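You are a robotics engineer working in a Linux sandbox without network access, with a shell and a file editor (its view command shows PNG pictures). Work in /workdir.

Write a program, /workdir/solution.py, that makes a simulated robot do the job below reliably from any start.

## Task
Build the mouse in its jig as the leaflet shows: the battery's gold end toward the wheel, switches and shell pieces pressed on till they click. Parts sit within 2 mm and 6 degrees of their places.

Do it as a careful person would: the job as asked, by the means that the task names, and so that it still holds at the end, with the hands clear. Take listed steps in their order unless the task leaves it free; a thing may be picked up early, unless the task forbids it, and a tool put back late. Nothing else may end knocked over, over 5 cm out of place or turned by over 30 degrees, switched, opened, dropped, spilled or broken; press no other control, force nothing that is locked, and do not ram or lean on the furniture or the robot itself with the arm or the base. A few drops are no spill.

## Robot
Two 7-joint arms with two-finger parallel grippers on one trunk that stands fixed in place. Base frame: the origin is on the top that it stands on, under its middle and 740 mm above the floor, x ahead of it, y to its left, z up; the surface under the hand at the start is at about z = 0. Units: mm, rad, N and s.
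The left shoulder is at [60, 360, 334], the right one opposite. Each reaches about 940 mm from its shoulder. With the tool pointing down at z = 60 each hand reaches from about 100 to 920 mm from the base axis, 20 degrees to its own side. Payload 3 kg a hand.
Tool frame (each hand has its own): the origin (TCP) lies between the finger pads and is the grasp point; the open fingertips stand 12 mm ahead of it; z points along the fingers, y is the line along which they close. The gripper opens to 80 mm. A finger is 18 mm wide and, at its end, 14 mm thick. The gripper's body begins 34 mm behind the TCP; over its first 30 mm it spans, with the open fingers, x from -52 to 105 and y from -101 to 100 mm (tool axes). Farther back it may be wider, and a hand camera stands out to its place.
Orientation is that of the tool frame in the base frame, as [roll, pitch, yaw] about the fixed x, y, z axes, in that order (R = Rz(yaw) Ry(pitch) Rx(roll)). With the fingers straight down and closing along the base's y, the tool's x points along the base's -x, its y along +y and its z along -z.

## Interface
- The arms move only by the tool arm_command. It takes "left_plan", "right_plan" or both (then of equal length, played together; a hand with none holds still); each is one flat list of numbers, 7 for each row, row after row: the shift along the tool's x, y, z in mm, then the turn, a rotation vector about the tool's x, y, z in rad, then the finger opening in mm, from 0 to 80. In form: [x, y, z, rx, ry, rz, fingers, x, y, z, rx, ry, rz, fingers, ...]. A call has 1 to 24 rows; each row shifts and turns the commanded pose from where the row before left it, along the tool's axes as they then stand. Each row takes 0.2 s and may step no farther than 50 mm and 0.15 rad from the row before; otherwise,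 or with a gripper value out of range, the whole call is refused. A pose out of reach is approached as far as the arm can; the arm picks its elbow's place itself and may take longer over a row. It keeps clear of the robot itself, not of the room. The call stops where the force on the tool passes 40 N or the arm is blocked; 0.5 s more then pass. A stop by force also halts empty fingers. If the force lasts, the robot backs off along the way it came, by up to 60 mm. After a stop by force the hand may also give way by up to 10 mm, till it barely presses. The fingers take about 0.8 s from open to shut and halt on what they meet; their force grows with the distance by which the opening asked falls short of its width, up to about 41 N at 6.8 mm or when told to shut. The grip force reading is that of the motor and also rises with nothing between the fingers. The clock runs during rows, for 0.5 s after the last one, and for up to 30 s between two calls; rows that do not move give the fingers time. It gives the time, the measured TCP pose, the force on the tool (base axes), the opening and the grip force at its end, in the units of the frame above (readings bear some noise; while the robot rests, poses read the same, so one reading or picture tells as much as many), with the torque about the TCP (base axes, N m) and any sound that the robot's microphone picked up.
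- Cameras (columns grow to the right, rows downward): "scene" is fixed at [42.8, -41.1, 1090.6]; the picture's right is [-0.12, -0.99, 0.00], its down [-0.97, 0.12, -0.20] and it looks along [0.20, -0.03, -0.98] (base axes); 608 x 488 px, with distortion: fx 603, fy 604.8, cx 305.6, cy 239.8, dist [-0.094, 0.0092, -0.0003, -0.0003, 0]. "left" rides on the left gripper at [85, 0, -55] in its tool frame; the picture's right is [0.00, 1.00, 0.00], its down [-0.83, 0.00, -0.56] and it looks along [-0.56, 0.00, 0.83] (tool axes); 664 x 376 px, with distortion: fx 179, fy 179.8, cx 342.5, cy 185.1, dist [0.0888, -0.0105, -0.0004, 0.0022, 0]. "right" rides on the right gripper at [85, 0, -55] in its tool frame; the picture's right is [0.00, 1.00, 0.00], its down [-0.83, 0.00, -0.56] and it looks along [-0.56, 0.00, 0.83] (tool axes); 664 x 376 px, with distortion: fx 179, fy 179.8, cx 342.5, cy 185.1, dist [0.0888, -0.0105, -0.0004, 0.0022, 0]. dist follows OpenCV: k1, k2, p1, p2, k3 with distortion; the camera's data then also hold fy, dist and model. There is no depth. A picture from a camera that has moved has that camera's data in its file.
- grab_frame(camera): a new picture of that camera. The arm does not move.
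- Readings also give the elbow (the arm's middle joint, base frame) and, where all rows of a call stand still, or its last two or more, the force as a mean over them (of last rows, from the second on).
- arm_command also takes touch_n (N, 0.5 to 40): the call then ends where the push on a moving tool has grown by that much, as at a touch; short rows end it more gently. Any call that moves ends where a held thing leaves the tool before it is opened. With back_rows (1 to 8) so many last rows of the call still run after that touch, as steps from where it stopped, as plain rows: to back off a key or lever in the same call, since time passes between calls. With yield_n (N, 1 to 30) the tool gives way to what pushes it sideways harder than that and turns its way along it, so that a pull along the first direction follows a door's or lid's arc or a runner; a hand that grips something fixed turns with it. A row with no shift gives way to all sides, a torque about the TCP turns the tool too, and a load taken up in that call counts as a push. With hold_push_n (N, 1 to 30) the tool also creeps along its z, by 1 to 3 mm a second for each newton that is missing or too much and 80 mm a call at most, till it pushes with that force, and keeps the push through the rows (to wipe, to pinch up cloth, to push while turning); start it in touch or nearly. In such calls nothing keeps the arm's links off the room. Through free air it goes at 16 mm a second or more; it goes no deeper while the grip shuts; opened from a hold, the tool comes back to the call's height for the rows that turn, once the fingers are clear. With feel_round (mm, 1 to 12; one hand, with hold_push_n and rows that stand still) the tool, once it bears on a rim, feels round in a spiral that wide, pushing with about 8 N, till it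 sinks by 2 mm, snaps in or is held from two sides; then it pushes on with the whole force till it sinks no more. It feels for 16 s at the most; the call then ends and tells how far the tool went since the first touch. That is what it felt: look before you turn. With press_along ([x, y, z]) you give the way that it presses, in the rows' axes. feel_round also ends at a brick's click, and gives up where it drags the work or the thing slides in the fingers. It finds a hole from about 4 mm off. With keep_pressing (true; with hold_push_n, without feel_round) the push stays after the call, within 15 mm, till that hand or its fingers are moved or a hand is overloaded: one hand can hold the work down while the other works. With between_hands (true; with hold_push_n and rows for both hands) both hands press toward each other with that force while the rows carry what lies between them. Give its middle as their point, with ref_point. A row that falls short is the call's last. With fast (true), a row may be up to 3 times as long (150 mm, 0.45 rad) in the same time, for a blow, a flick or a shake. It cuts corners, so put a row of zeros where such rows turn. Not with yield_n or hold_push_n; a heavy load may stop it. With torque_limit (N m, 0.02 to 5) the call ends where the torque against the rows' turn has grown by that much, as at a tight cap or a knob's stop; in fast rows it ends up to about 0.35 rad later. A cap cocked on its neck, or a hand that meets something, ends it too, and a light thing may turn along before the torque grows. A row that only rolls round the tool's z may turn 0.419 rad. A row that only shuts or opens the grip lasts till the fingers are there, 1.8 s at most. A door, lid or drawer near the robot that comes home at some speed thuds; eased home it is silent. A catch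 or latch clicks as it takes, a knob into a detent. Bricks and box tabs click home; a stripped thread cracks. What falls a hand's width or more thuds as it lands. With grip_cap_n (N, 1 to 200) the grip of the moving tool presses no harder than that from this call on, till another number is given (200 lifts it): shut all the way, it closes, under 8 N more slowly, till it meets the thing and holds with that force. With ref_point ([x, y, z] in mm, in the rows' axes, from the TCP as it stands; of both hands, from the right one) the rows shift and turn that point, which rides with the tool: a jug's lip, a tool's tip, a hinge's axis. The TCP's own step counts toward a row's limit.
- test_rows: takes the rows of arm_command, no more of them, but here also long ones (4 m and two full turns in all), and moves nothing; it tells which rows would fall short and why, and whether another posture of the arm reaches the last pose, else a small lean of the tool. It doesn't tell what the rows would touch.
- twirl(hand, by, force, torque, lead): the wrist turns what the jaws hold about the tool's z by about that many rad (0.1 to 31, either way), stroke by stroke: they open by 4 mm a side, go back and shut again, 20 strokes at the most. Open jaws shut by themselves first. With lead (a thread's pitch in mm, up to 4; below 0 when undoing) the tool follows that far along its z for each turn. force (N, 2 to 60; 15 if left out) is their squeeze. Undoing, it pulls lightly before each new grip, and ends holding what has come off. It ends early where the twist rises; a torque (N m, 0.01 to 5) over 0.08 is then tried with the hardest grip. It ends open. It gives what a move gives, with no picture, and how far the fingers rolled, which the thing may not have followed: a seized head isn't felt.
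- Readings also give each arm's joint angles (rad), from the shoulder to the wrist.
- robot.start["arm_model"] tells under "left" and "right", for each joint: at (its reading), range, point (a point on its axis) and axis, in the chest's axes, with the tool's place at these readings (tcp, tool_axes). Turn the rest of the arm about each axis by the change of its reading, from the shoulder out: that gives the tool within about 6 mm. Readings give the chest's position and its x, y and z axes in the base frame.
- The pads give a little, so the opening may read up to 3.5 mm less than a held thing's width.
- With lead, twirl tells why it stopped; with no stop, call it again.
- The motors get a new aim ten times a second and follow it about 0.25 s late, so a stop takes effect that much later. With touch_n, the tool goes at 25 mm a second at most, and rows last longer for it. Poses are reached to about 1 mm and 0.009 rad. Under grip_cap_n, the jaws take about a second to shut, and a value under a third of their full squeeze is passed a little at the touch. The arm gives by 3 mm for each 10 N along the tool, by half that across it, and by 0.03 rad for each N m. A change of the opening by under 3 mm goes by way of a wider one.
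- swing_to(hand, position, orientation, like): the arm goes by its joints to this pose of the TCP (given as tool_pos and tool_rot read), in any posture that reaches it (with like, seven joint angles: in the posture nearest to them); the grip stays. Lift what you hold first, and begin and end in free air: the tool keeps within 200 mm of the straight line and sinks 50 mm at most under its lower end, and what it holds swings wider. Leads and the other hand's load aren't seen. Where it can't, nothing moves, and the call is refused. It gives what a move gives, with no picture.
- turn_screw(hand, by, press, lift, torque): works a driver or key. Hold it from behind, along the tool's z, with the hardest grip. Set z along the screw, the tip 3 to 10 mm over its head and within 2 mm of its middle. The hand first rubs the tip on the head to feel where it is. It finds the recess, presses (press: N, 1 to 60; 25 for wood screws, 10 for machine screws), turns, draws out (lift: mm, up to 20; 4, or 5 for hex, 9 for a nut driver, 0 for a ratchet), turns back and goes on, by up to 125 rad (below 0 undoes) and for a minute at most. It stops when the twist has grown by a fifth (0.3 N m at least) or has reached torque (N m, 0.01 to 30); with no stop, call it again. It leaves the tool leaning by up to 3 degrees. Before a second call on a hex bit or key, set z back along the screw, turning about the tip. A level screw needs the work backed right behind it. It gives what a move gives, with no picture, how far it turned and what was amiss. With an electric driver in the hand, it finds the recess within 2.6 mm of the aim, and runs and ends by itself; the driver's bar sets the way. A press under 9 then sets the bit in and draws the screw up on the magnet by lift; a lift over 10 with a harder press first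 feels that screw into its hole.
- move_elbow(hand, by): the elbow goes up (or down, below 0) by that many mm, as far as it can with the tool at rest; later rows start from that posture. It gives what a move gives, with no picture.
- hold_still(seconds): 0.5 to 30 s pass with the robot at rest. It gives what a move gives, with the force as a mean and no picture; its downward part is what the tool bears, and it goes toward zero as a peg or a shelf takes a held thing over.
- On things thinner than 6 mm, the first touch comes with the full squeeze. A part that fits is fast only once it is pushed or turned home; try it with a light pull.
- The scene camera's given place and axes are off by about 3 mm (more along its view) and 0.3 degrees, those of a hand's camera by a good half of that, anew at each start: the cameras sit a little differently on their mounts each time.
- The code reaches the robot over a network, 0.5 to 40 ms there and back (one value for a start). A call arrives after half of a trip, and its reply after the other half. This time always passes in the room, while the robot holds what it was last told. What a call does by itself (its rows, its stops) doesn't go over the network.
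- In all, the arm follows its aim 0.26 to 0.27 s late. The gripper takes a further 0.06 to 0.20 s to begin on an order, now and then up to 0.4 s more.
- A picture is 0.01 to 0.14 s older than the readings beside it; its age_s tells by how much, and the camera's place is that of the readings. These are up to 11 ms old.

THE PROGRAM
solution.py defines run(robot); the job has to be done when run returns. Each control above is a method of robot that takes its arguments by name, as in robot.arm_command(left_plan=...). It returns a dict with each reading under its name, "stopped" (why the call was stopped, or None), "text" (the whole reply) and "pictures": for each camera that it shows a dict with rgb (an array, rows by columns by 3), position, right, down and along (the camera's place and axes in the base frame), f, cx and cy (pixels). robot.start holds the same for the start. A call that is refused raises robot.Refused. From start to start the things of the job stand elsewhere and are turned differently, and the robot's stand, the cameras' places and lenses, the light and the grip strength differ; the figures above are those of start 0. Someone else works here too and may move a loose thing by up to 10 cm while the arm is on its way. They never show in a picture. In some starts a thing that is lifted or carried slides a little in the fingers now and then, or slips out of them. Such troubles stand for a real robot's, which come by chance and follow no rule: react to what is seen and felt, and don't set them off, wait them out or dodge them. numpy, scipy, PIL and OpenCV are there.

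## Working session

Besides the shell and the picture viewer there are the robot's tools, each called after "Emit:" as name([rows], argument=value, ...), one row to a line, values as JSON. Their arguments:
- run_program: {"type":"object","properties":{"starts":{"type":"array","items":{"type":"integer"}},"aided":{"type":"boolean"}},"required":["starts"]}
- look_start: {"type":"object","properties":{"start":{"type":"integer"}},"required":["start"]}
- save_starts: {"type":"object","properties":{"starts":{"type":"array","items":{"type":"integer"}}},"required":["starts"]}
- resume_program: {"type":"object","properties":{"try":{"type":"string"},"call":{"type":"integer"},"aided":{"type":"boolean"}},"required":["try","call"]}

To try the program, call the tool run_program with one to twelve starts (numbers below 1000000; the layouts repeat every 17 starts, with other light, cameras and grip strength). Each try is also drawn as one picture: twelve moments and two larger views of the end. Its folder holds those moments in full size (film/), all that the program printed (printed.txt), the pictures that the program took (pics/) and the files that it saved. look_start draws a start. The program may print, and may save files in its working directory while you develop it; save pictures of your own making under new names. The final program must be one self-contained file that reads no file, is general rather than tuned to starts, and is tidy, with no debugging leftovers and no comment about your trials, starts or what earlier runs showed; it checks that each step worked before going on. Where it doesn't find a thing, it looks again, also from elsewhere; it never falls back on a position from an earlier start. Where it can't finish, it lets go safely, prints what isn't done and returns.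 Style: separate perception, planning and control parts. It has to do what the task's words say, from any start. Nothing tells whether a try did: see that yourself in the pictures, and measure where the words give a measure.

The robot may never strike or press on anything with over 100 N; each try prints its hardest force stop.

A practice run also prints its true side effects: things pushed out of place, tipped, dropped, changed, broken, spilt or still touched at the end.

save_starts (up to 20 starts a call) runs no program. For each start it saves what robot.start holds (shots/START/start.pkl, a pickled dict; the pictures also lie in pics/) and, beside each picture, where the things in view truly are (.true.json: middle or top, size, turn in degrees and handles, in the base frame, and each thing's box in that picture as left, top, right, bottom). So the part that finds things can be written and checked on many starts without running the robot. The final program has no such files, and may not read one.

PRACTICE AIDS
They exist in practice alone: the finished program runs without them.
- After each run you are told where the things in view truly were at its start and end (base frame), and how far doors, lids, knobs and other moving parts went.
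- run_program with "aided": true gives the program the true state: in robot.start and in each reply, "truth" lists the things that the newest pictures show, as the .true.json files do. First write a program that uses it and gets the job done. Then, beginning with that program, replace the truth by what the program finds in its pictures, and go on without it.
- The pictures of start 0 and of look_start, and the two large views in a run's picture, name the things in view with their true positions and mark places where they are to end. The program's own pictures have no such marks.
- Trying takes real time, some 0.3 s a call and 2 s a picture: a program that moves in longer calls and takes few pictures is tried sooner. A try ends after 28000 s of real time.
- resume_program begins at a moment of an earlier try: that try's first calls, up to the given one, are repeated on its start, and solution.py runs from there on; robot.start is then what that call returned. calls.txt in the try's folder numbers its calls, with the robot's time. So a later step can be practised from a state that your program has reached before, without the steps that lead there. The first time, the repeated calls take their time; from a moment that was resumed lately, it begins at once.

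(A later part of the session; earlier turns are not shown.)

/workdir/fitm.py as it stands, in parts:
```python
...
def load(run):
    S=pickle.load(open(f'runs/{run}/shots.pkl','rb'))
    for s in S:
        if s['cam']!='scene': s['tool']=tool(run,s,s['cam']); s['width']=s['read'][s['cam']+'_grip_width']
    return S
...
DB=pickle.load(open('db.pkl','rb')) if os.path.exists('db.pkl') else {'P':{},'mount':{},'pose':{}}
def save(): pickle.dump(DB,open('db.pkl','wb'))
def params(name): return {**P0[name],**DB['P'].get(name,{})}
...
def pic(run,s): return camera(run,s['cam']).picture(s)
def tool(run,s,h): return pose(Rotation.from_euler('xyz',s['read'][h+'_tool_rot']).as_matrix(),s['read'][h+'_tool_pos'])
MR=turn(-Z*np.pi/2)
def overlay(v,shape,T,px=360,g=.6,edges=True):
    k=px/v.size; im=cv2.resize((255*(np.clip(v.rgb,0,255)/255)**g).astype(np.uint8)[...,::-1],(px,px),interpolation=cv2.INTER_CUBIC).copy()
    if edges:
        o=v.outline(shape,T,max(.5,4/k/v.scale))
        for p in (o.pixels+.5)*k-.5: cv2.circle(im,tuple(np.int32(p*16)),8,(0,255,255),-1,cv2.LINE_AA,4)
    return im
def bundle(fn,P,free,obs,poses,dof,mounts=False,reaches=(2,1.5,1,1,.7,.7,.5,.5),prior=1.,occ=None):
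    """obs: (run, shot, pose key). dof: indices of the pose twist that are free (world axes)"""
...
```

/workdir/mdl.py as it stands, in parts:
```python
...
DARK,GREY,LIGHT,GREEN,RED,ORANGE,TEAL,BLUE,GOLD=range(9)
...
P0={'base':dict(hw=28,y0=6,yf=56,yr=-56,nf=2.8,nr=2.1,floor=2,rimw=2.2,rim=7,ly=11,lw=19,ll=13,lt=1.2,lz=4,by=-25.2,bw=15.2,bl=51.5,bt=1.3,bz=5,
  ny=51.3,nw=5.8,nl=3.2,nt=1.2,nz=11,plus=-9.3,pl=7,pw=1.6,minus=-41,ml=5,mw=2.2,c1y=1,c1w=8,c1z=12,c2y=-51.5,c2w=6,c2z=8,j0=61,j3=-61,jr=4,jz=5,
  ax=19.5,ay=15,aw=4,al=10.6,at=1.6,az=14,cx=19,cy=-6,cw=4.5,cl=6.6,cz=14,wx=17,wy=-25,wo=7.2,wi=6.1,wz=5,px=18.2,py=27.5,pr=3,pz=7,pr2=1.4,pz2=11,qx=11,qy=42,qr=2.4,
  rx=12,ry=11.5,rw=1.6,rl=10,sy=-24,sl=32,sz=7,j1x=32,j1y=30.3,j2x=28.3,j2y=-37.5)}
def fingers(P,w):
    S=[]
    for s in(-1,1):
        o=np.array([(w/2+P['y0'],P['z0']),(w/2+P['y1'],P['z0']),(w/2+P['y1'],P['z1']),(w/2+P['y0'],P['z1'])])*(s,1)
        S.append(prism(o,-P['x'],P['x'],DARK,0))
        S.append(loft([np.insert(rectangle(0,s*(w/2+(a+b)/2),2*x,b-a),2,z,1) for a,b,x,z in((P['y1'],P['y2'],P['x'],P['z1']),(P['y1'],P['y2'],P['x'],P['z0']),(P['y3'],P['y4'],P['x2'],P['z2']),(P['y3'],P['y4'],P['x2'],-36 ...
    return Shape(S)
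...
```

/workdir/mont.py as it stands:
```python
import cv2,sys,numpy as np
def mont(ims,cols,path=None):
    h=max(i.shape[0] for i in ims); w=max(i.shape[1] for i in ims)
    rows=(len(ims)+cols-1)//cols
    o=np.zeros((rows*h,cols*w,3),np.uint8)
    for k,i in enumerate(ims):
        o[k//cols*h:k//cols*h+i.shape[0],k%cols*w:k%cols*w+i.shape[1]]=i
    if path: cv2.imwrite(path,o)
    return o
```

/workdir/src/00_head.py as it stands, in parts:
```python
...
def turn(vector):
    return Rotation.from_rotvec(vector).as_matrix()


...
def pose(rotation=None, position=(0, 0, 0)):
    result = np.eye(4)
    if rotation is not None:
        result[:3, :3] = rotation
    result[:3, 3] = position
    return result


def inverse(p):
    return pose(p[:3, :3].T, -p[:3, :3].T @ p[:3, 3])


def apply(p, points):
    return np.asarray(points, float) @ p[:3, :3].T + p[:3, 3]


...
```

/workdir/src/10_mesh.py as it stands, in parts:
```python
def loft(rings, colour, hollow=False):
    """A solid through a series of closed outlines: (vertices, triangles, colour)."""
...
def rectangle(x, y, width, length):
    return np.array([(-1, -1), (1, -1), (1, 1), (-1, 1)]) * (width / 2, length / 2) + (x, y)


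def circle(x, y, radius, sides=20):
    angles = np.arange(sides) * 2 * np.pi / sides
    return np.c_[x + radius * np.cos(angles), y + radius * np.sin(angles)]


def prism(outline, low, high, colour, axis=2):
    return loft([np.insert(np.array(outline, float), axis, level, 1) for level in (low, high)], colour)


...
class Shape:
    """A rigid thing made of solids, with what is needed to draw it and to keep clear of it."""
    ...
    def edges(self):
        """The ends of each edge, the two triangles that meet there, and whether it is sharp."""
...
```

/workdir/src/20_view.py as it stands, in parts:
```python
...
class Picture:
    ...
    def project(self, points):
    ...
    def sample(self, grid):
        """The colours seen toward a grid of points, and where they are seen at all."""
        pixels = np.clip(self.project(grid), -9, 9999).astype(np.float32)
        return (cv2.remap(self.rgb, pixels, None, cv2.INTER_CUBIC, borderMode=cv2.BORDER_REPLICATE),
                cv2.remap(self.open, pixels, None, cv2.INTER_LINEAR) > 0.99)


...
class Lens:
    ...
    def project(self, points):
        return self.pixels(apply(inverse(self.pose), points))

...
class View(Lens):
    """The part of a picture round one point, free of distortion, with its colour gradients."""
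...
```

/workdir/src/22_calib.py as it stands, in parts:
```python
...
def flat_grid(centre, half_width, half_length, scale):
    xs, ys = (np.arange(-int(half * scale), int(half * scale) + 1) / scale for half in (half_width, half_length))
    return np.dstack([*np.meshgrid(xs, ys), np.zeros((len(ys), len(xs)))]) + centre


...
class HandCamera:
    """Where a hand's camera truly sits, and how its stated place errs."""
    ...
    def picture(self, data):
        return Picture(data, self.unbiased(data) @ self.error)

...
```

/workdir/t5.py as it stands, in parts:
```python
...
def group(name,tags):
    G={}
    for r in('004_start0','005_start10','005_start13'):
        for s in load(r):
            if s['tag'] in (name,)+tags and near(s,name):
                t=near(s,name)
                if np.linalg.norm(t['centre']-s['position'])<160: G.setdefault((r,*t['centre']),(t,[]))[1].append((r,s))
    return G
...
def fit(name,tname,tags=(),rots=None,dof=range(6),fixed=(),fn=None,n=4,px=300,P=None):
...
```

```bash
cd /workdir && ls v; cat > t7.py <<'E'
from t5 import *
for nm,f,r in (('nose strip','n',17),('teal palm cover','c',45),('left mouse button','l',36),('right mouse button','r',36)):
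    o=[]
    for k,(t,O) in group(nm,()).items():
        print(nm,k,{a:b for a,b in t.items() if a not in('name','box')},len(O))
        for run,s in O:
            v=View(pic(run,s),np.array(t['centre'],float),r,finest=8); o.append(overlay(v,None,None,300,edges=False))
    mont(o,6,f'v/{f}.png')
E
python t7.py
```

```text
a.png
b.png
c.png
d.png
nose strip ('005_start10', 305.0, -324.0, 16.0) {'centre': [305.0, -324.0, 16.0], 'size': [9.0, 9.0, 25.0], 'yaw': -23.0, 'tilt': 87, 'foot_top_z': [11.0, 21.0]} 8
nose strip ('005_start13', 364.0, -106.0, 16.0) {'centre': [364.0, -106.0, 16.0], 'size': [9.0, 9.0, 25.0], 'yaw': -88.0, 'tilt': 87, 'foot_top_z': [11.0, 21.0]} 11
teal palm cover ('005_start10', 410.0, -25.0, 28.0) {'centre': [410.0, -25.0, 28.0], 'size': [56.0, 61.0, 36.0], 'yaw': -146.0, 'tilt': 6, 'foot_top_z': [7.0, 49.0]} 12
teal palm cover ('005_start13', 367.0, -55.0, 28.0) {'centre': [367.0, -55.0, 28.0], 'size': [56.0, 61.0, 36.0], 'yaw': 94.0, 'tilt': 6, 'foot_top_z': [7.0, 49.0]} 12
left mouse button ('005_start13', 346.0, 220.0, 20.0) {'centre': [346.0, 220.0, 20.0], 'size': [23.0, 51.0, 36.0], 'yaw': 121.0, 'tilt': 108, 'foot_top_z': [0.0, 40.0]} 10
right mouse button ('005_start10', 359.0, -200.0, 20.0) {'centre': [359.0, -200.0, 20.0], 'size': [23.0, 51.0, 36.0], 'yaw': 59.0, 'tilt': 108, 'foot_top_z': [0.0, 40.0]} 8
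```

View /workdir/v/n.png

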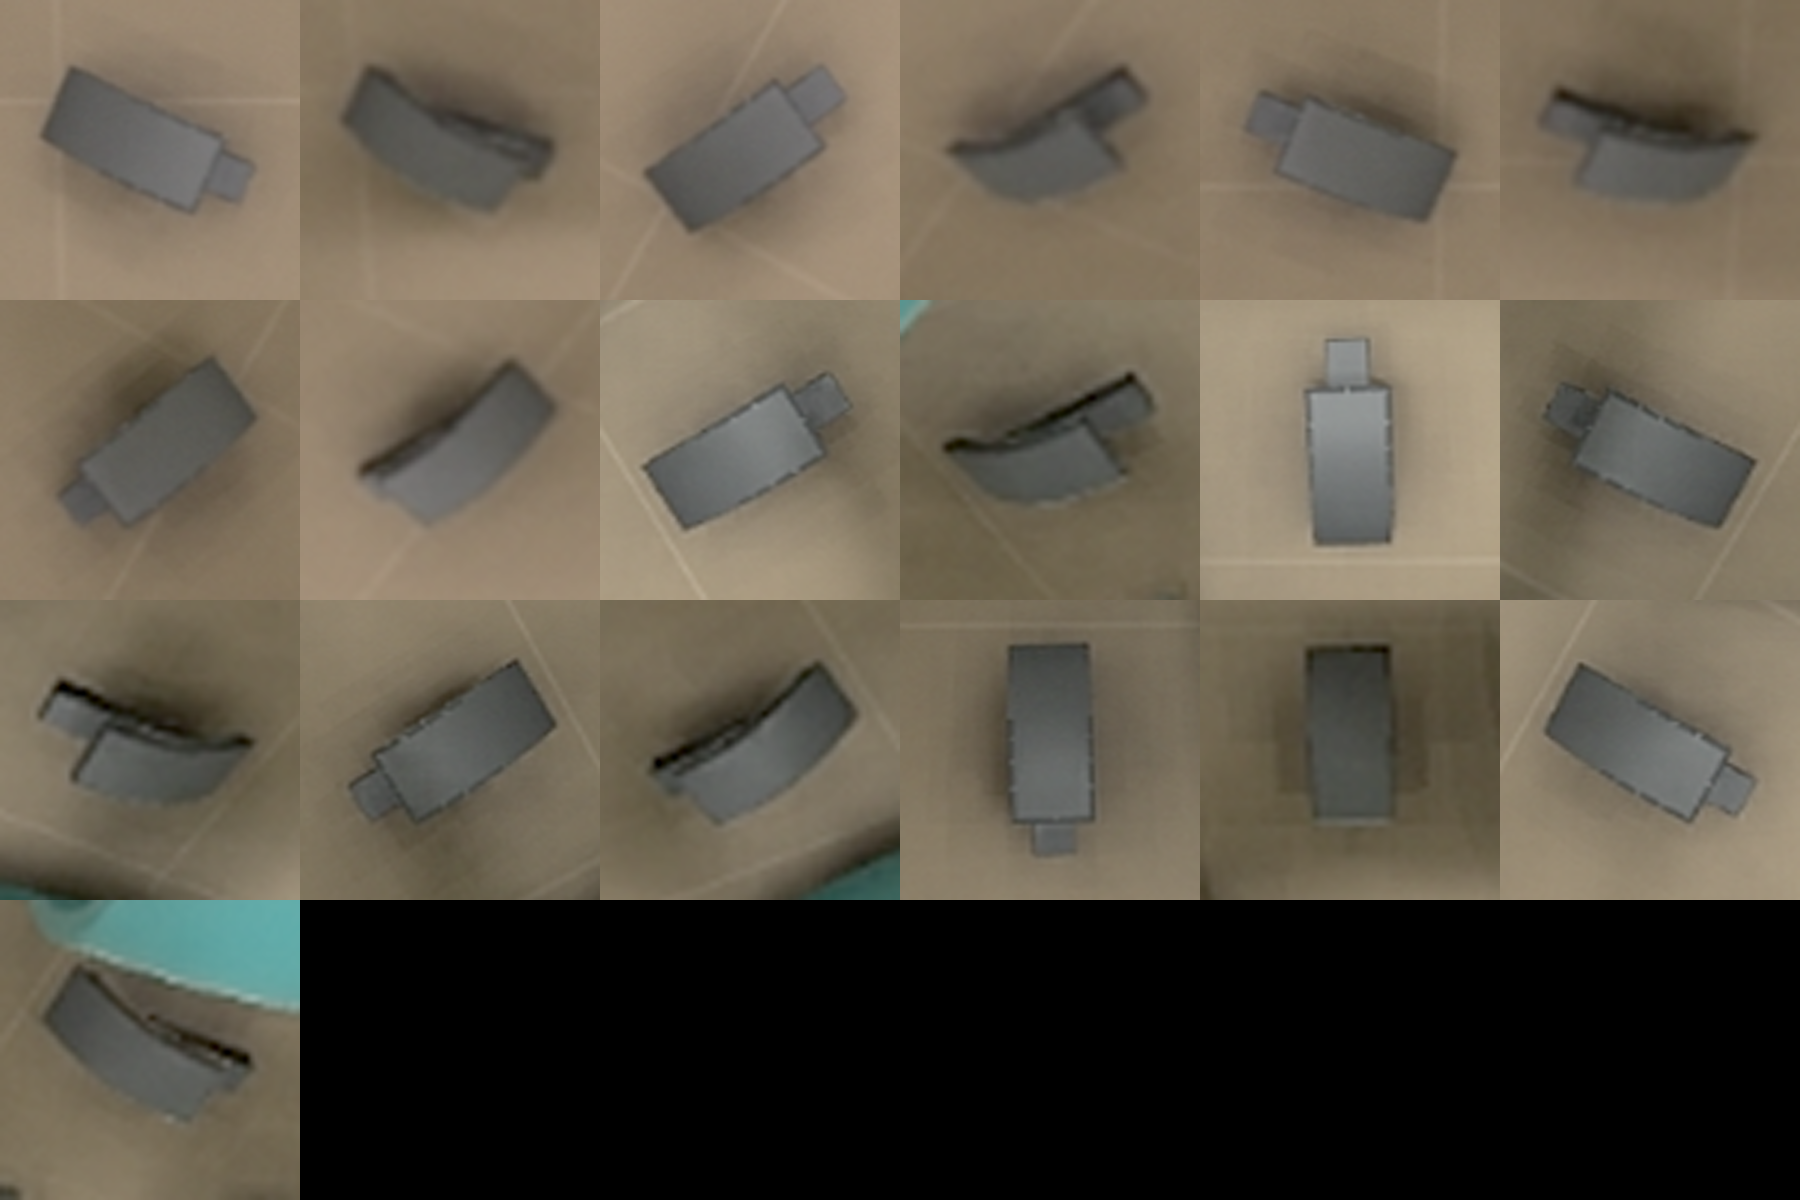

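View /workdir/v/c.png

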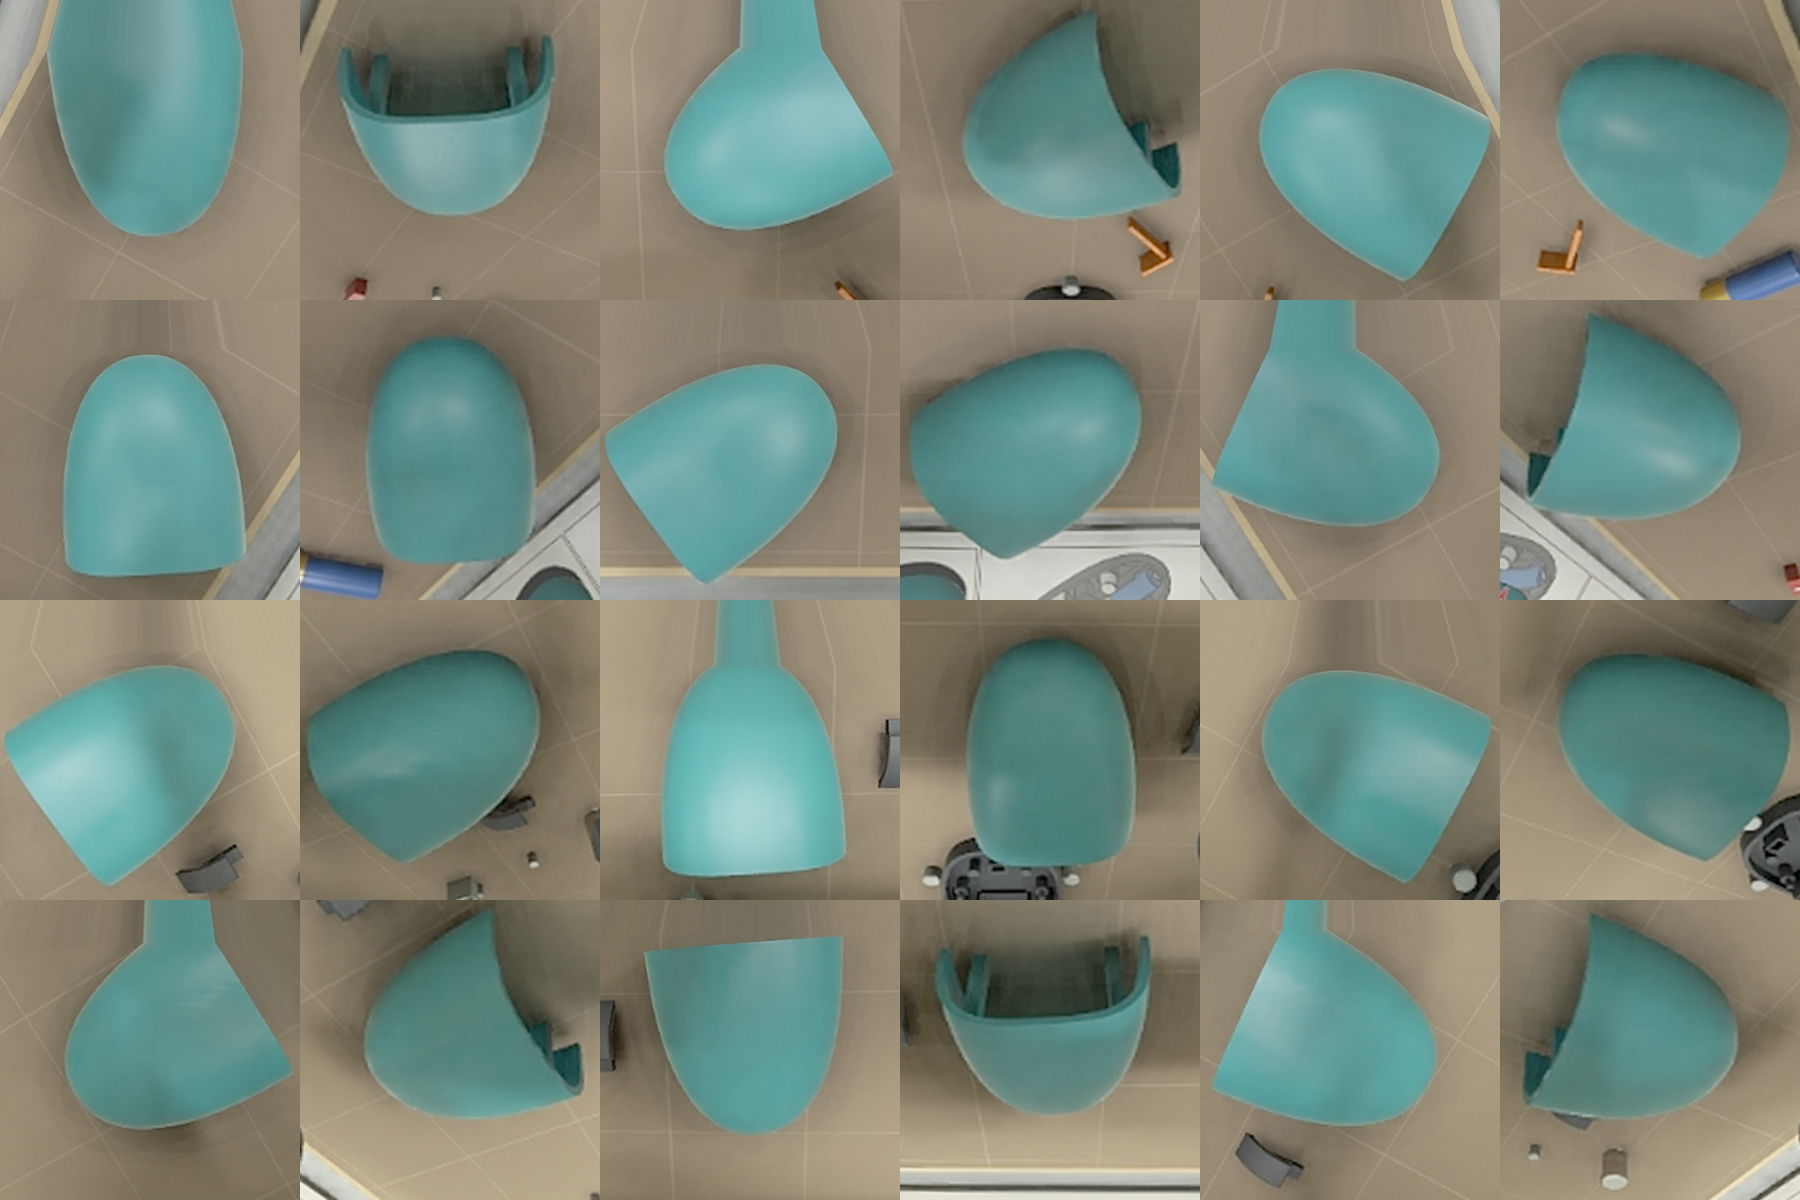

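View /workdir/v/l.png

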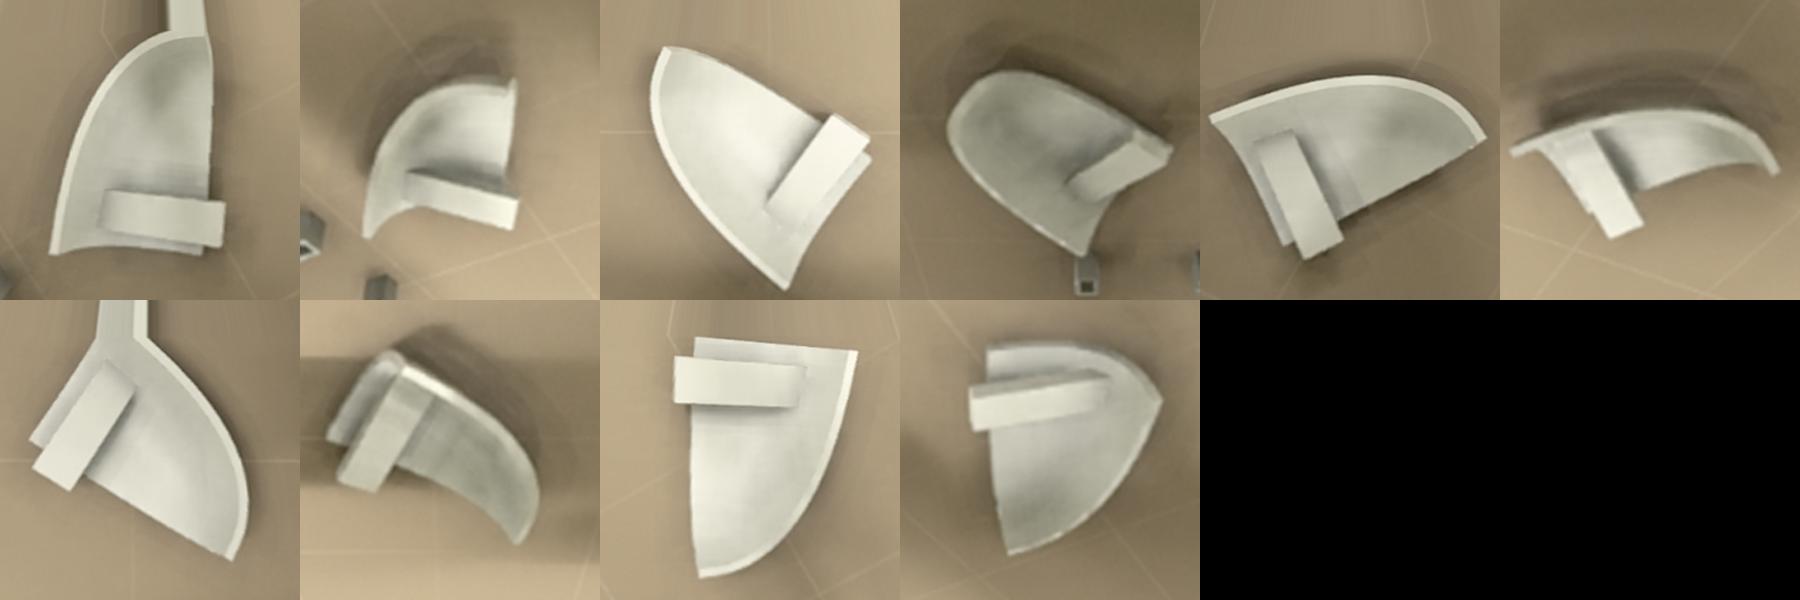

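View /workdir/v/r.png

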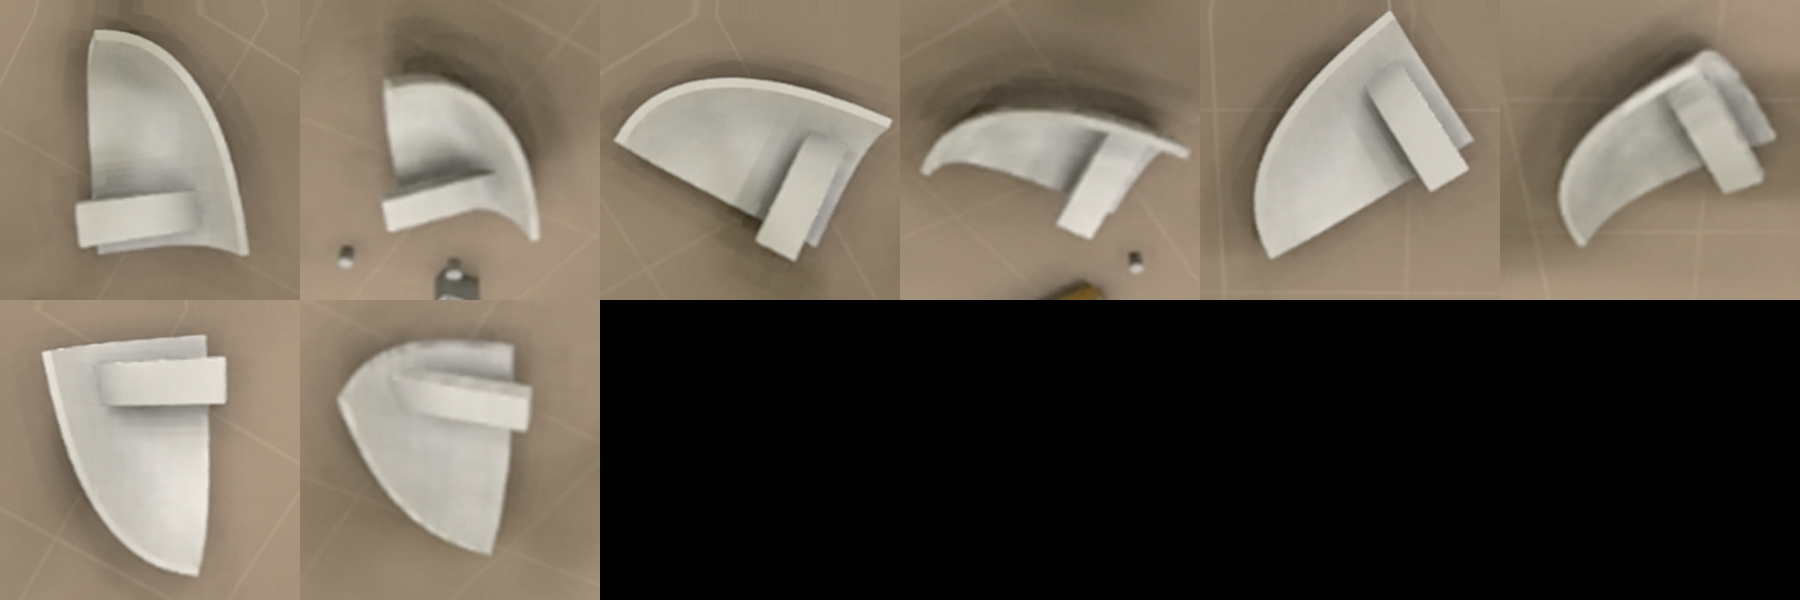

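```bash
cd /workdir && cat >> mdl.py <<'E'
def dome(P,sign,inner,nu=12,nv=9):
    """shell from the cut at y0 toward sign*y; inner: x of the inner cut or None for both halves"""
    skins=[]
    for t in (0,P['t']):
        hw,L,h=P['hw']-t,P['L']-t*P['tl'],P['h']-t*P['th']
        xi=inner+.05 if inner else 1.5
        u=np.linspace(0,1,nu)[:,None]**1.2*np.arccos((xi/hw)**(P['b']/2))
        s=np.sin(u)**(2/P['a']); W=hw*np.cos(u)**(2/P['b']); H=h*(1-s**P['c'])**(1/P['d'])*(1+P['k']*.1*s)
        n=P['n']+P['n1']*s
        if inner: v=np.linspace(0,1,nv)*np.arctan2((1-(inner/W)**n)**(1/n),inner/W)
        else: v=np.linspace(0,np.pi,2*nv-1)+0*u
        r=(abs(np.cos(v))**n+abs(np.sin(v))**n)**(-1/n)
        skins.append(np.dstack([W*r*np.cos(v),P['y0']+sign*L*s+0*v,8+H*r*np.sin(v)]))
    return np.concatenate([skins[0],skins[1][:,::-1]],1)
def post(x,y,w,l,low,hi_in,hi_out,col):
    s=np.sign(x); return prism([(x-s*w/2,low),(x+s*w/2,low),(x+s*w/2,hi_out),(x-s*w/2,hi_in)],y-l/2,y+l/2,col,1)
WHITE=9
def button(P,side=1):
    return Shape([loft(dome(P,1,P['xi'])*(side,1,1),WHITE),post(side*19.5,14.5,P['pw'],P['pl'],P['low'],30,25.5,WHITE)])
P0['button']=dict(t=2,tl=1,th=1,hw=28,L=50.7,h=31,a=2.9,b=3.2,c=2.3,d=2.4,k=-1,n=2.6,n1=0,y0=5.3,xi=5,pw=4.2,pl=10,low=3)
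def cover(P):
    return Shape([loft(dome(P,-1,None),TEAL)]+[post(s*P['px'],-6.3,P['pw'],P['pl'],P['low'],31,27,TEAL) for s in(-1,1)])
P0['cover']=dict(t=2,tl=1,th=1,hw=28,L=60.8,h=31,a=2.2,b=1.9,c=2.4,d=2.2,k=.7,n=2.6,n1=0,y0=4.8,px=19,pw=4.2,pl=6,low=3)
def nose(P):
    z=np.linspace(0,1,7); zo=8+(P['top']-8)*z; yo=P['y0']-P['y1']*z-P['y2']*z**2-P['y3']*z**4
    zi=8+(P['topi']-8)*z; yi=P['y0']-P['t']-P['y1']*z-P['y2i']*z**2-P['y3']*z**4
    return Shape([prism(np.r_[np.c_[yo,zo],np.c_[yi,zi][::-1]],-P['w'],P['w'],DARK,0),prism(rectangle(0,51.2,P['pw'],P['pl']),P['low'],P['ph'],DARK)])
P0['nose']=dict(top=28,topi=25.5,y0=56,y1=0,y2=6,y2i=4,y3=3,t=2,w=4.5,pw=5,pl=2,low=3,ph=19)
E
cat > t8.py <<'E'
from t5 import *
d=np.radians
o=fit('nose','nose strip',rots=lambda t:[turn(X*d(87))],n=6)
o+=fit('cover','teal palm cover',rots=lambda t:[turn(X*d(6))],n=6)
o+=fit('button','right mouse button',rots=lambda t:[turn(Z*d(a))@turn(X*d(b))@turn(Y*d(108)) for a in range(90,271,15) for b in(-20,)],n=6)
o+=fit('buttonL','left mouse button',rots=lambda t:[turn(Z*d(a))@turn(X*d(b))@turn(Y*d(-108)) for a in range(90,271,15) for b in(-20,)],n=6,fn=lambda P:button(P,-1),P=params('button'))
mont(o,6,'v/a.png'); save()
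E
time python t8.py
```

```text
('005_start10', 305.0, -324.0, 16.0) 8 [0.25]
('005_start13', 364.0, -106.0, 16.0) 11 [0.29]
rms 0.141 W 322
nose
top=27.09 topi=25.19 y0=55.97 y1=-0.43 y2=5.77 y2i=3.89 y3=2.68 t=2.08 w=4.77 pw=4.61 pl=1.64 low=2.60 ph=19.00
   [-0.5  0.   0.3] tilt 91.8 low 11.75
   [0.1 0.1 0.5] tilt 91.0 low 12.17
('005_start10', 410.0, -25.0, 28.0) 12 [0.17]
('005_start13', 367.0, -55.0, 28.0) 12 [0.31]
rms 0.128 W 1525
cover
t=1.42 tl=0.97 th=1.41 hw=27.71 L=60.61 h=31.54 a=2.70 b=2.13 c=2.17 d=2.60 k=1.35 n=3.17 n1=-0.41 y0=4.79 px=19.28 pw=4.00 pl=5.73 low=2.82
   [-0.4 -0.1  0.3] tilt 6.4 low 11.33
   [-0.2  0.3  0.3] tilt 6.7 low 11.47
('005_start10', 359.0, -200.0, 20.0) 8 [0.02 0.02 0.03 0.07 0.33 0.31 0.09 0.03 0.02 0.02 0.03 0.04 0.03]
rms 0.138 W 692
button
t=1.77 tl=1.23 th=1.23 hw=27.92 L=51.39 h=31.12 a=3.00 b=3.22 c=2.69 d=2.55 k=-1.05 n=3.03 n1=-1.27 y0=4.94 xi=5.28 pw=3.50 pl=10.06 low=2.67
   [ 0.2 -0.2  0.4] tilt 107.8 low 12.39
('005_start13', 346.0, 220.0, 20.0) 10 [0.03 0.05 0.03 0.02 0.02 0.02 0.07 0.32 0.41 0.1  0.03 0.02 0.02]
rms 0.135 W 876
buttonL
t=1.57 tl=1.35 th=1.39 hw=27.75 L=51.38 h=31.08 a=3.08 b=3.01 c=2.61 d=2.67 k=-0.96 n=3.00 n1=-1.47 y0=4.94 xi=5.18 pw=3.55 pl=9.95 low=2.69
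   [0.3 0.4 0.4] tilt 107.7 low 12.69
real	0m12.436s
user	0m11.230s
sys	0m1.126s
```

View /workdir/v/a.png

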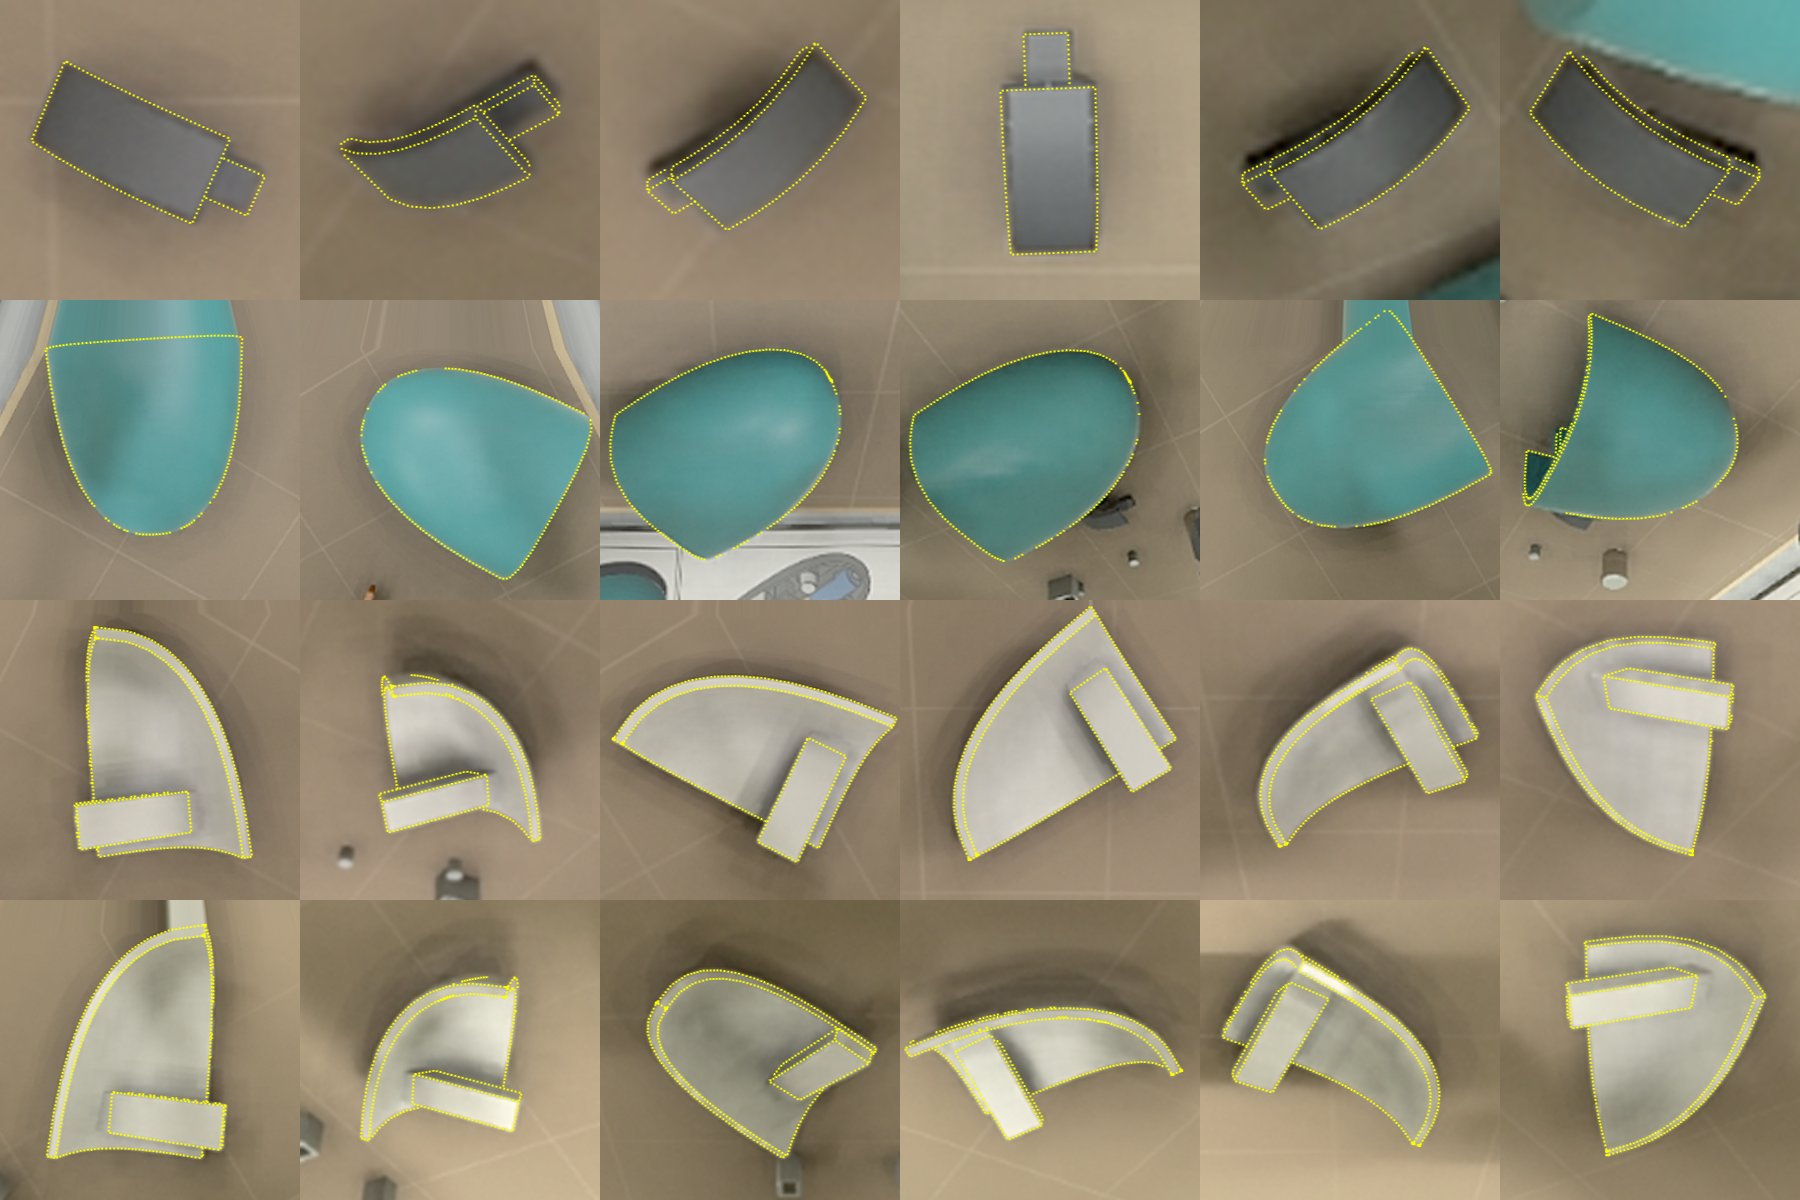

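```bash
cd /workdir && cat t1.py; cat > t9.py <<'E'
from fitm import *
print([k for k in DB['pose']][:8]); print(DB.keys())
o=[]
for run in('005_start10','005_start13'):
    S=load(run); st=pickle.load(open(f'runs/{run}/start.pkl','rb'))
    b=np.array([t for t in st['truth'] if 'wheel' in t['name']][0]['centre'])-(5,85,14)
    J=pose(MR,b); g=apply(J,flat_grid(np.array([0,0,0.]),220,110,4))
    ims=[]
    for s in S:
        if s['cam']=='scene': continue
        p=pic(run,s); rgb,seen=p.sample(g); d=np.linalg.norm((g-p.pose[:3,3])[...,:2],axis=2)/(p.pose[2,3]-12)+p.pose[2,3]/2000
        ims.append((rgb,np.where(seen,d,99)))
    k=np.argmin([d for _,d in ims],0); im=np.take_along_axis(np.array([r for r,_ in ims]),k[None,...,None],0)[0][::-1,:,::-1].clip(0,255).astype(np.uint8).copy()
    for x in range(-200,201,20):
        cv2.putText(im,str(x),((x+220)*4-10,12),0,.4,(0,255,255))
        for y in range(-100,101,20): cv2.circle(im,((x+220)*4,(110-y)*4),1,(0,255,255),-1)
    o.append(im)
cv2.imwrite('v/a.png',o[0])
E
python t9.py
```

```text
from fitm import *
DB['cal']={}
J={'start0':pose(MR,(250,-85,12)),'start10':pose(MR,(250,-35,12)),'start13':pose(MR,(250,-35,12))}
runs={'start0':['004_start0'],'start10':['005_start10','008_start10'],'start13':['005_start13','008_start13']}
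for st in J:
    for cam in('left','right'):
        S=[s for r in runs[st] for s in load(r) if 'base' in s['tag'] and s['cam']==cam]
        if S:
            c=HandCamera(); j,n=c.calibrate(S,J[st]); DB['cal'][st,cam]=(c.error,c.bias); print(st,cam,n,len(S)*6,c.error[:3,3],j[:3,3],c.bias[3:]*1e3)
P=params('base')
for k in P:
    if k.endswith('z') or k in('floor','rim','pz2'): P[k]+=.73
obs=[(r,s,'b') for st in('start10','start13') for r in runs[st] for s in load(r) if 'base' in s['tag']][::2]
poses={'b':J['start10']}
P=bundle(lambda P,k:base(P),P,list(P),obs,poses,[1,5],False,(.8,.6,.6,.5,.5))
show(P); print(poses['b'][:3,3])
DB['P']['base']=P; save()bash:  1824 Killed                     python t9.py
```

```bash
cd /workdir && free -m; cat /sys/fs/cgroup/memory.max; nproc; cat > t9.py <<'E'
from fitm import *
for run in('005_start10',):
    S=load(run); st=pickle.load(open(f'runs/{run}/start.pkl','rb'))
    b=np.array([t for t in st['truth'] if 'wheel' in t['name']][0]['centre'])-(5,85,14)
    J=pose(MR,b); g=apply(J,flat_grid(np.array([0,0,0.]),220,110,4))
    best=np.full(g.shape[:2],98.); im=np.zeros(g.shape,np.float32)
    for s in S:
        if s['cam']=='scene': continue
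        p=pic(run,s); rgb,seen=p.sample(g); d=np.where(seen,np.linalg.norm((g-p.pose[:3,3])[...,:2],axis=2)/(p.pose[2,3]-12)+p.pose[2,3]/2000,99)
        m=d<best; im[m]=rgb[m]; best[m]=d[m]
    im=im[::-1,:,::-1].clip(0,255).astype(np.uint8).copy()
    for x in range(-200,201,20):
        cv2.putText(im,str(x),((x+220)*4-10,12),0,.4,(0,255,255))
        for y in range(-100,101,20): cv2.circle(im,((x+220)*4,(110-y)*4),1,(0,255,255),-1)
cv2.imwrite('v/a.png',im)
E
python t9.py
```

```text
               total        used        free      shared  buff/cache   available
Mem:            3984         217        3871          13          39        3767
Swap:              0           0           0
2cat: /sys/fs/cgroup/memory.max: No such file or directory
```

View /workdir/v/a.png

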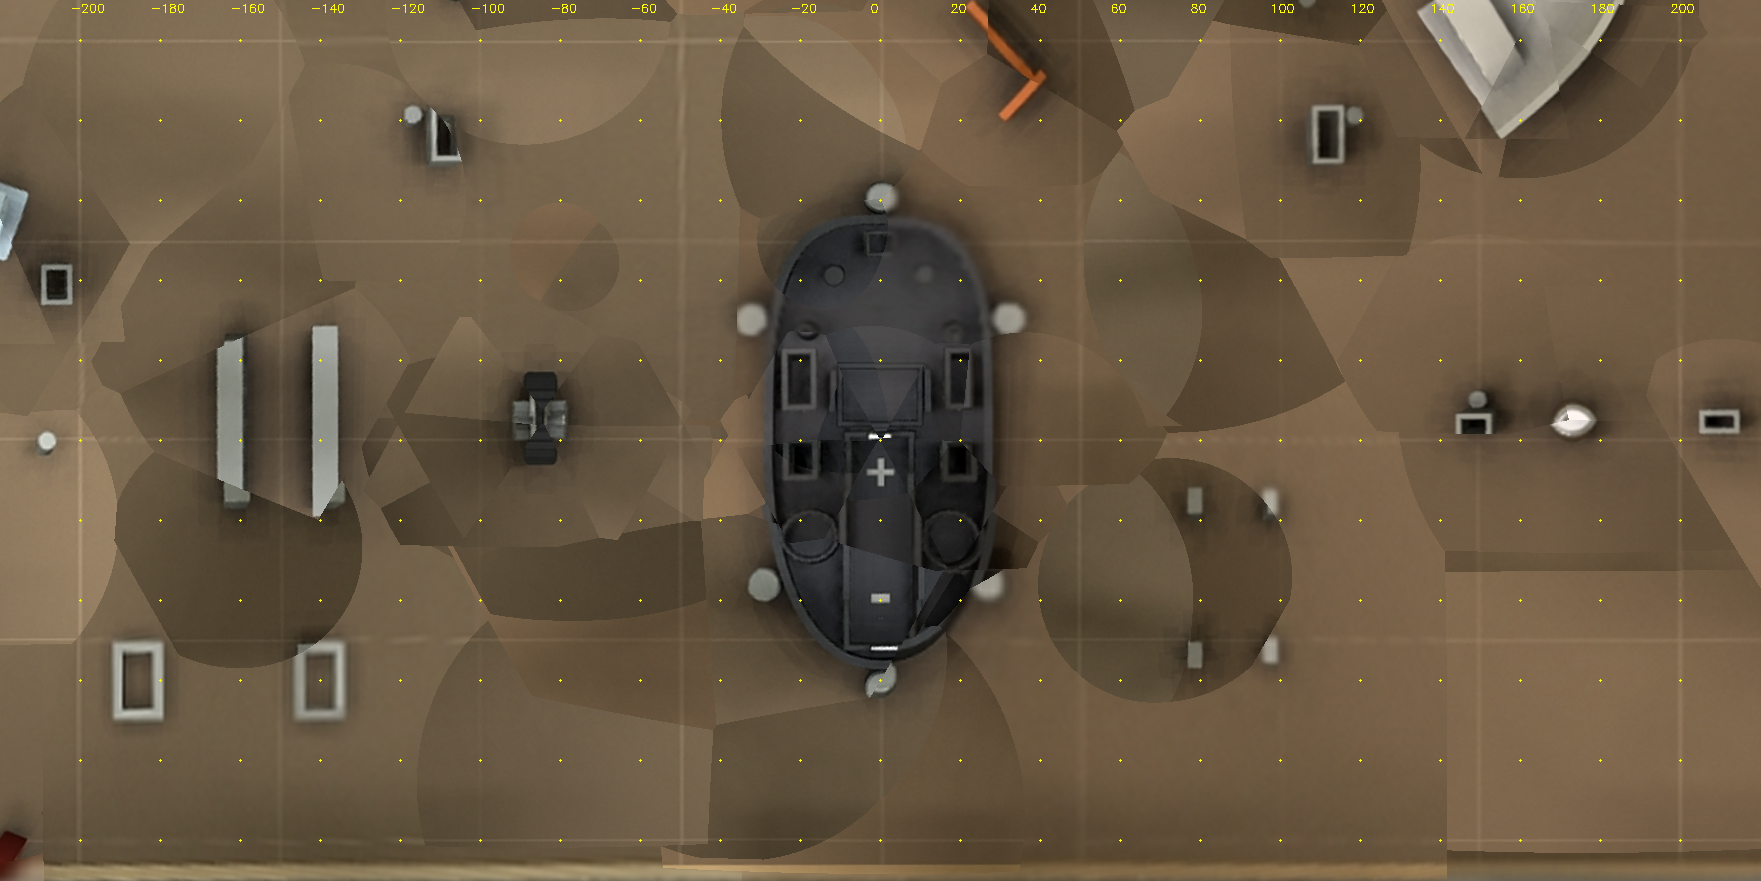

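```bash
cd /workdir && cat > t9.py <<'E'
from fitm import *
F=[(110,76,7.8,13.8,11),(-110,76,7.8,13.8,11),(117,81,4,4,5),(107,111,4,4,5),(-117,81,4,4,5),(-107,111,4,4,5),(-206,39,7.6,9.6,11),(-244,39,7.6,9.6,11),(-208,0,4,4,5),(-242,0,4,4,5),
(-161.5,5,6,44,9),(-138.5,5,6,44,9),(-185,-60,12,19,3),(-140,-60,12,19,3),(79,-15,3,6,5),(97,-15,3,6,5),(79,-53,3,6,5),(97,-53,3,6,5),(150,5,8.5,5.5,11),(150,10,4,4,5),(210,5,9,5.5,6),(-85,5,14,10,16)]
J=pose(MR,(250,-35,12)); o=[]
A=[(r,s) for r in('005_start10','005_start13','008_start10','008_start13') for s in load(r) if s['cam']!='scene']
for f in F:
    c=apply(J,[f[0],f[1],5]); O=[]
    for r,s in sorted(A,key=lambda a:np.linalg.norm(a[1]['position']-c))[:60]:
        p=pic(r,s); u=p.project(c)
        if 20<u[0]<640 and 20<u[1]<(230 if 200<u[0]<480 else 350) and apply(inverse(p.pose),c)[2]>30: O.append((r,s,0))
    O=O[:14]
    fn=lambda P,k:Shape([prism(circle(P['x'],P['y'],P['w']/2,12) if f[2]==4 else rectangle(P['x'],P['y'],P['w'],P['l']),0,P['h'],1)])
    sys.stdout=None; P=bundle(fn,dict(zip('xywlh',f)),list('xywlh'),O,{0:J.copy()},[],reaches=(2.5,2.5,2,2,1.5,1,1,.7)); sys.stdout=sys.__stdout__
    print(tuple(round(float(v),1) for v in P.values())); sh=fn(P,0)
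    for r,s,_ in O[:2]: o.append(overlay(View(pic(r,s),apply(J,sh.centre),sh.radius+5),sh,J,150))
mont(o,11,'v/a.png')
E
python t9.py
```

```text
(109.9, 75.1, 7.0, 12.9, 11.2)
(-110.1, 74.9, 6.9, 12.9, 11.1)
(117.2, 80.4, 4.2, 4.0, 5.5)
(106.3, 112.2, 4.2, 4.0, 5.4)
(-117.3, 80.2, 4.2, 4.0, 5.4)
(-106.5, 112.0, 4.2, 4.0, 5.4)
(-206.1, 39.9, 7.0, 8.9, 11.0)
(-244.1, 39.9, 7.0, 9.0, 11.1)
(-208.9, -1.9, 4.2, 4.0, 5.2)
(-241.5, -1.0, 2.6, 4.0, 4.1)
(-161.0, 4.9, 5.9, 43.9, 8.1)
(-139.1, 5.0, 5.9, 43.8, 8.1)
(-185.0, -60.1, 12.1, 19.0, 2.7)
(-140.0, -60.1, 12.1, 19.0, 2.6)
(78.6, -16.9, 3.3, 5.9, 7.0)
(97.2, -17.0, 3.2, 5.8, 7.1)
(78.6, -53.0, 3.3, 5.7, 7.0)
(97.3, -53.0, 3.2, 5.7, 7.0)
(150.0, 5.1, 8.0, 6.0, 11.2)
(150.0, 10.7, 4.1, 4.0, 5.4)
(210.0, 5.2, 9.1, 5.0, 6.7)
(-85.0, 4.9, 14.2, 9.8, 17.0)
```

```bash
cd /workdir && cat > t9.py <<'E'
from fitm import *
S=load('006_start12'); print([(i,s['tag'],s['cam']) for i,s in enumerate(S)])
def box(lo,hi): return prism([(lo[0],lo[1]),(hi[0],lo[1]),(hi[0],hi[1]),(lo[0],hi[1])],lo[2],hi[2],1)
c=box((-15,-15,-30),(15,15,0))
H=Shape([loft([np.insert(rectangle(0,0,2*x,2*y),2,z,1) for x,y,z in((18,100,-37),(22,103,-60),(31,103,-100))],1),box((-52,-20,-75),(-20,20,-38)),(apply(HandCamera.DESIGN,c[0]),c[1],1),prism(circle(0,0,45),-200,-103,1)])
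o=[]
for s in S:
    if s['cam']=='scene': continue
    oth='left' if s['cam']=='right' else 'right'; T=tool('',s,oth); p=HandCamera().picture(s)
    im=cv2.resize(s['rgb'][...,::-1],None,fx=.9,fy=.9)
    for sh in(H,fingers(P0['fingers'],s['read'][oth+'_grip_width'])):
      e=sh.edges[0][sh.edges[2]]
      for a,b in sh.vertices[e]:
        P=apply(T,a+np.linspace(0,1,20)[:,None]*(b-a)); P=P[apply(inverse(p.pose),P)[:,2]>30]
        if len(P): cv2.polylines(im,[np.int32(p.project(P)*.9)],False,(0,255,255))
    o.append(im)
mont(o[::max(1,len(o)//6)][:6],3,'v/a.png')
E
python t9.py
```

```text
[(0, 'finger', 'left'), (1, 'finger', 'left'), (2, 'finger', 'left'), (3, 'finger', 'left'), (4, 'finger', 'left'), (5, 'own', 'right'), (6, 'finger', 'left'), (7, 'finger', 'left'), (8, 'finger', 'left'), (9, 'finger', 'left'), (10, 'finger', 'left'), (11, 'own', 'right'), (12, 'finger', 'left'), (13, 'finger', 'left'), (14, 'finger', 'left'), (15, 'finger', 'left'), (16, 'finger', 'left'), (17, 'own', 'right'), (18, 'own', 'right'), (19, 'near', 'left'), (20, 'near', 'right'), (21, 'near', 'scene')]
```

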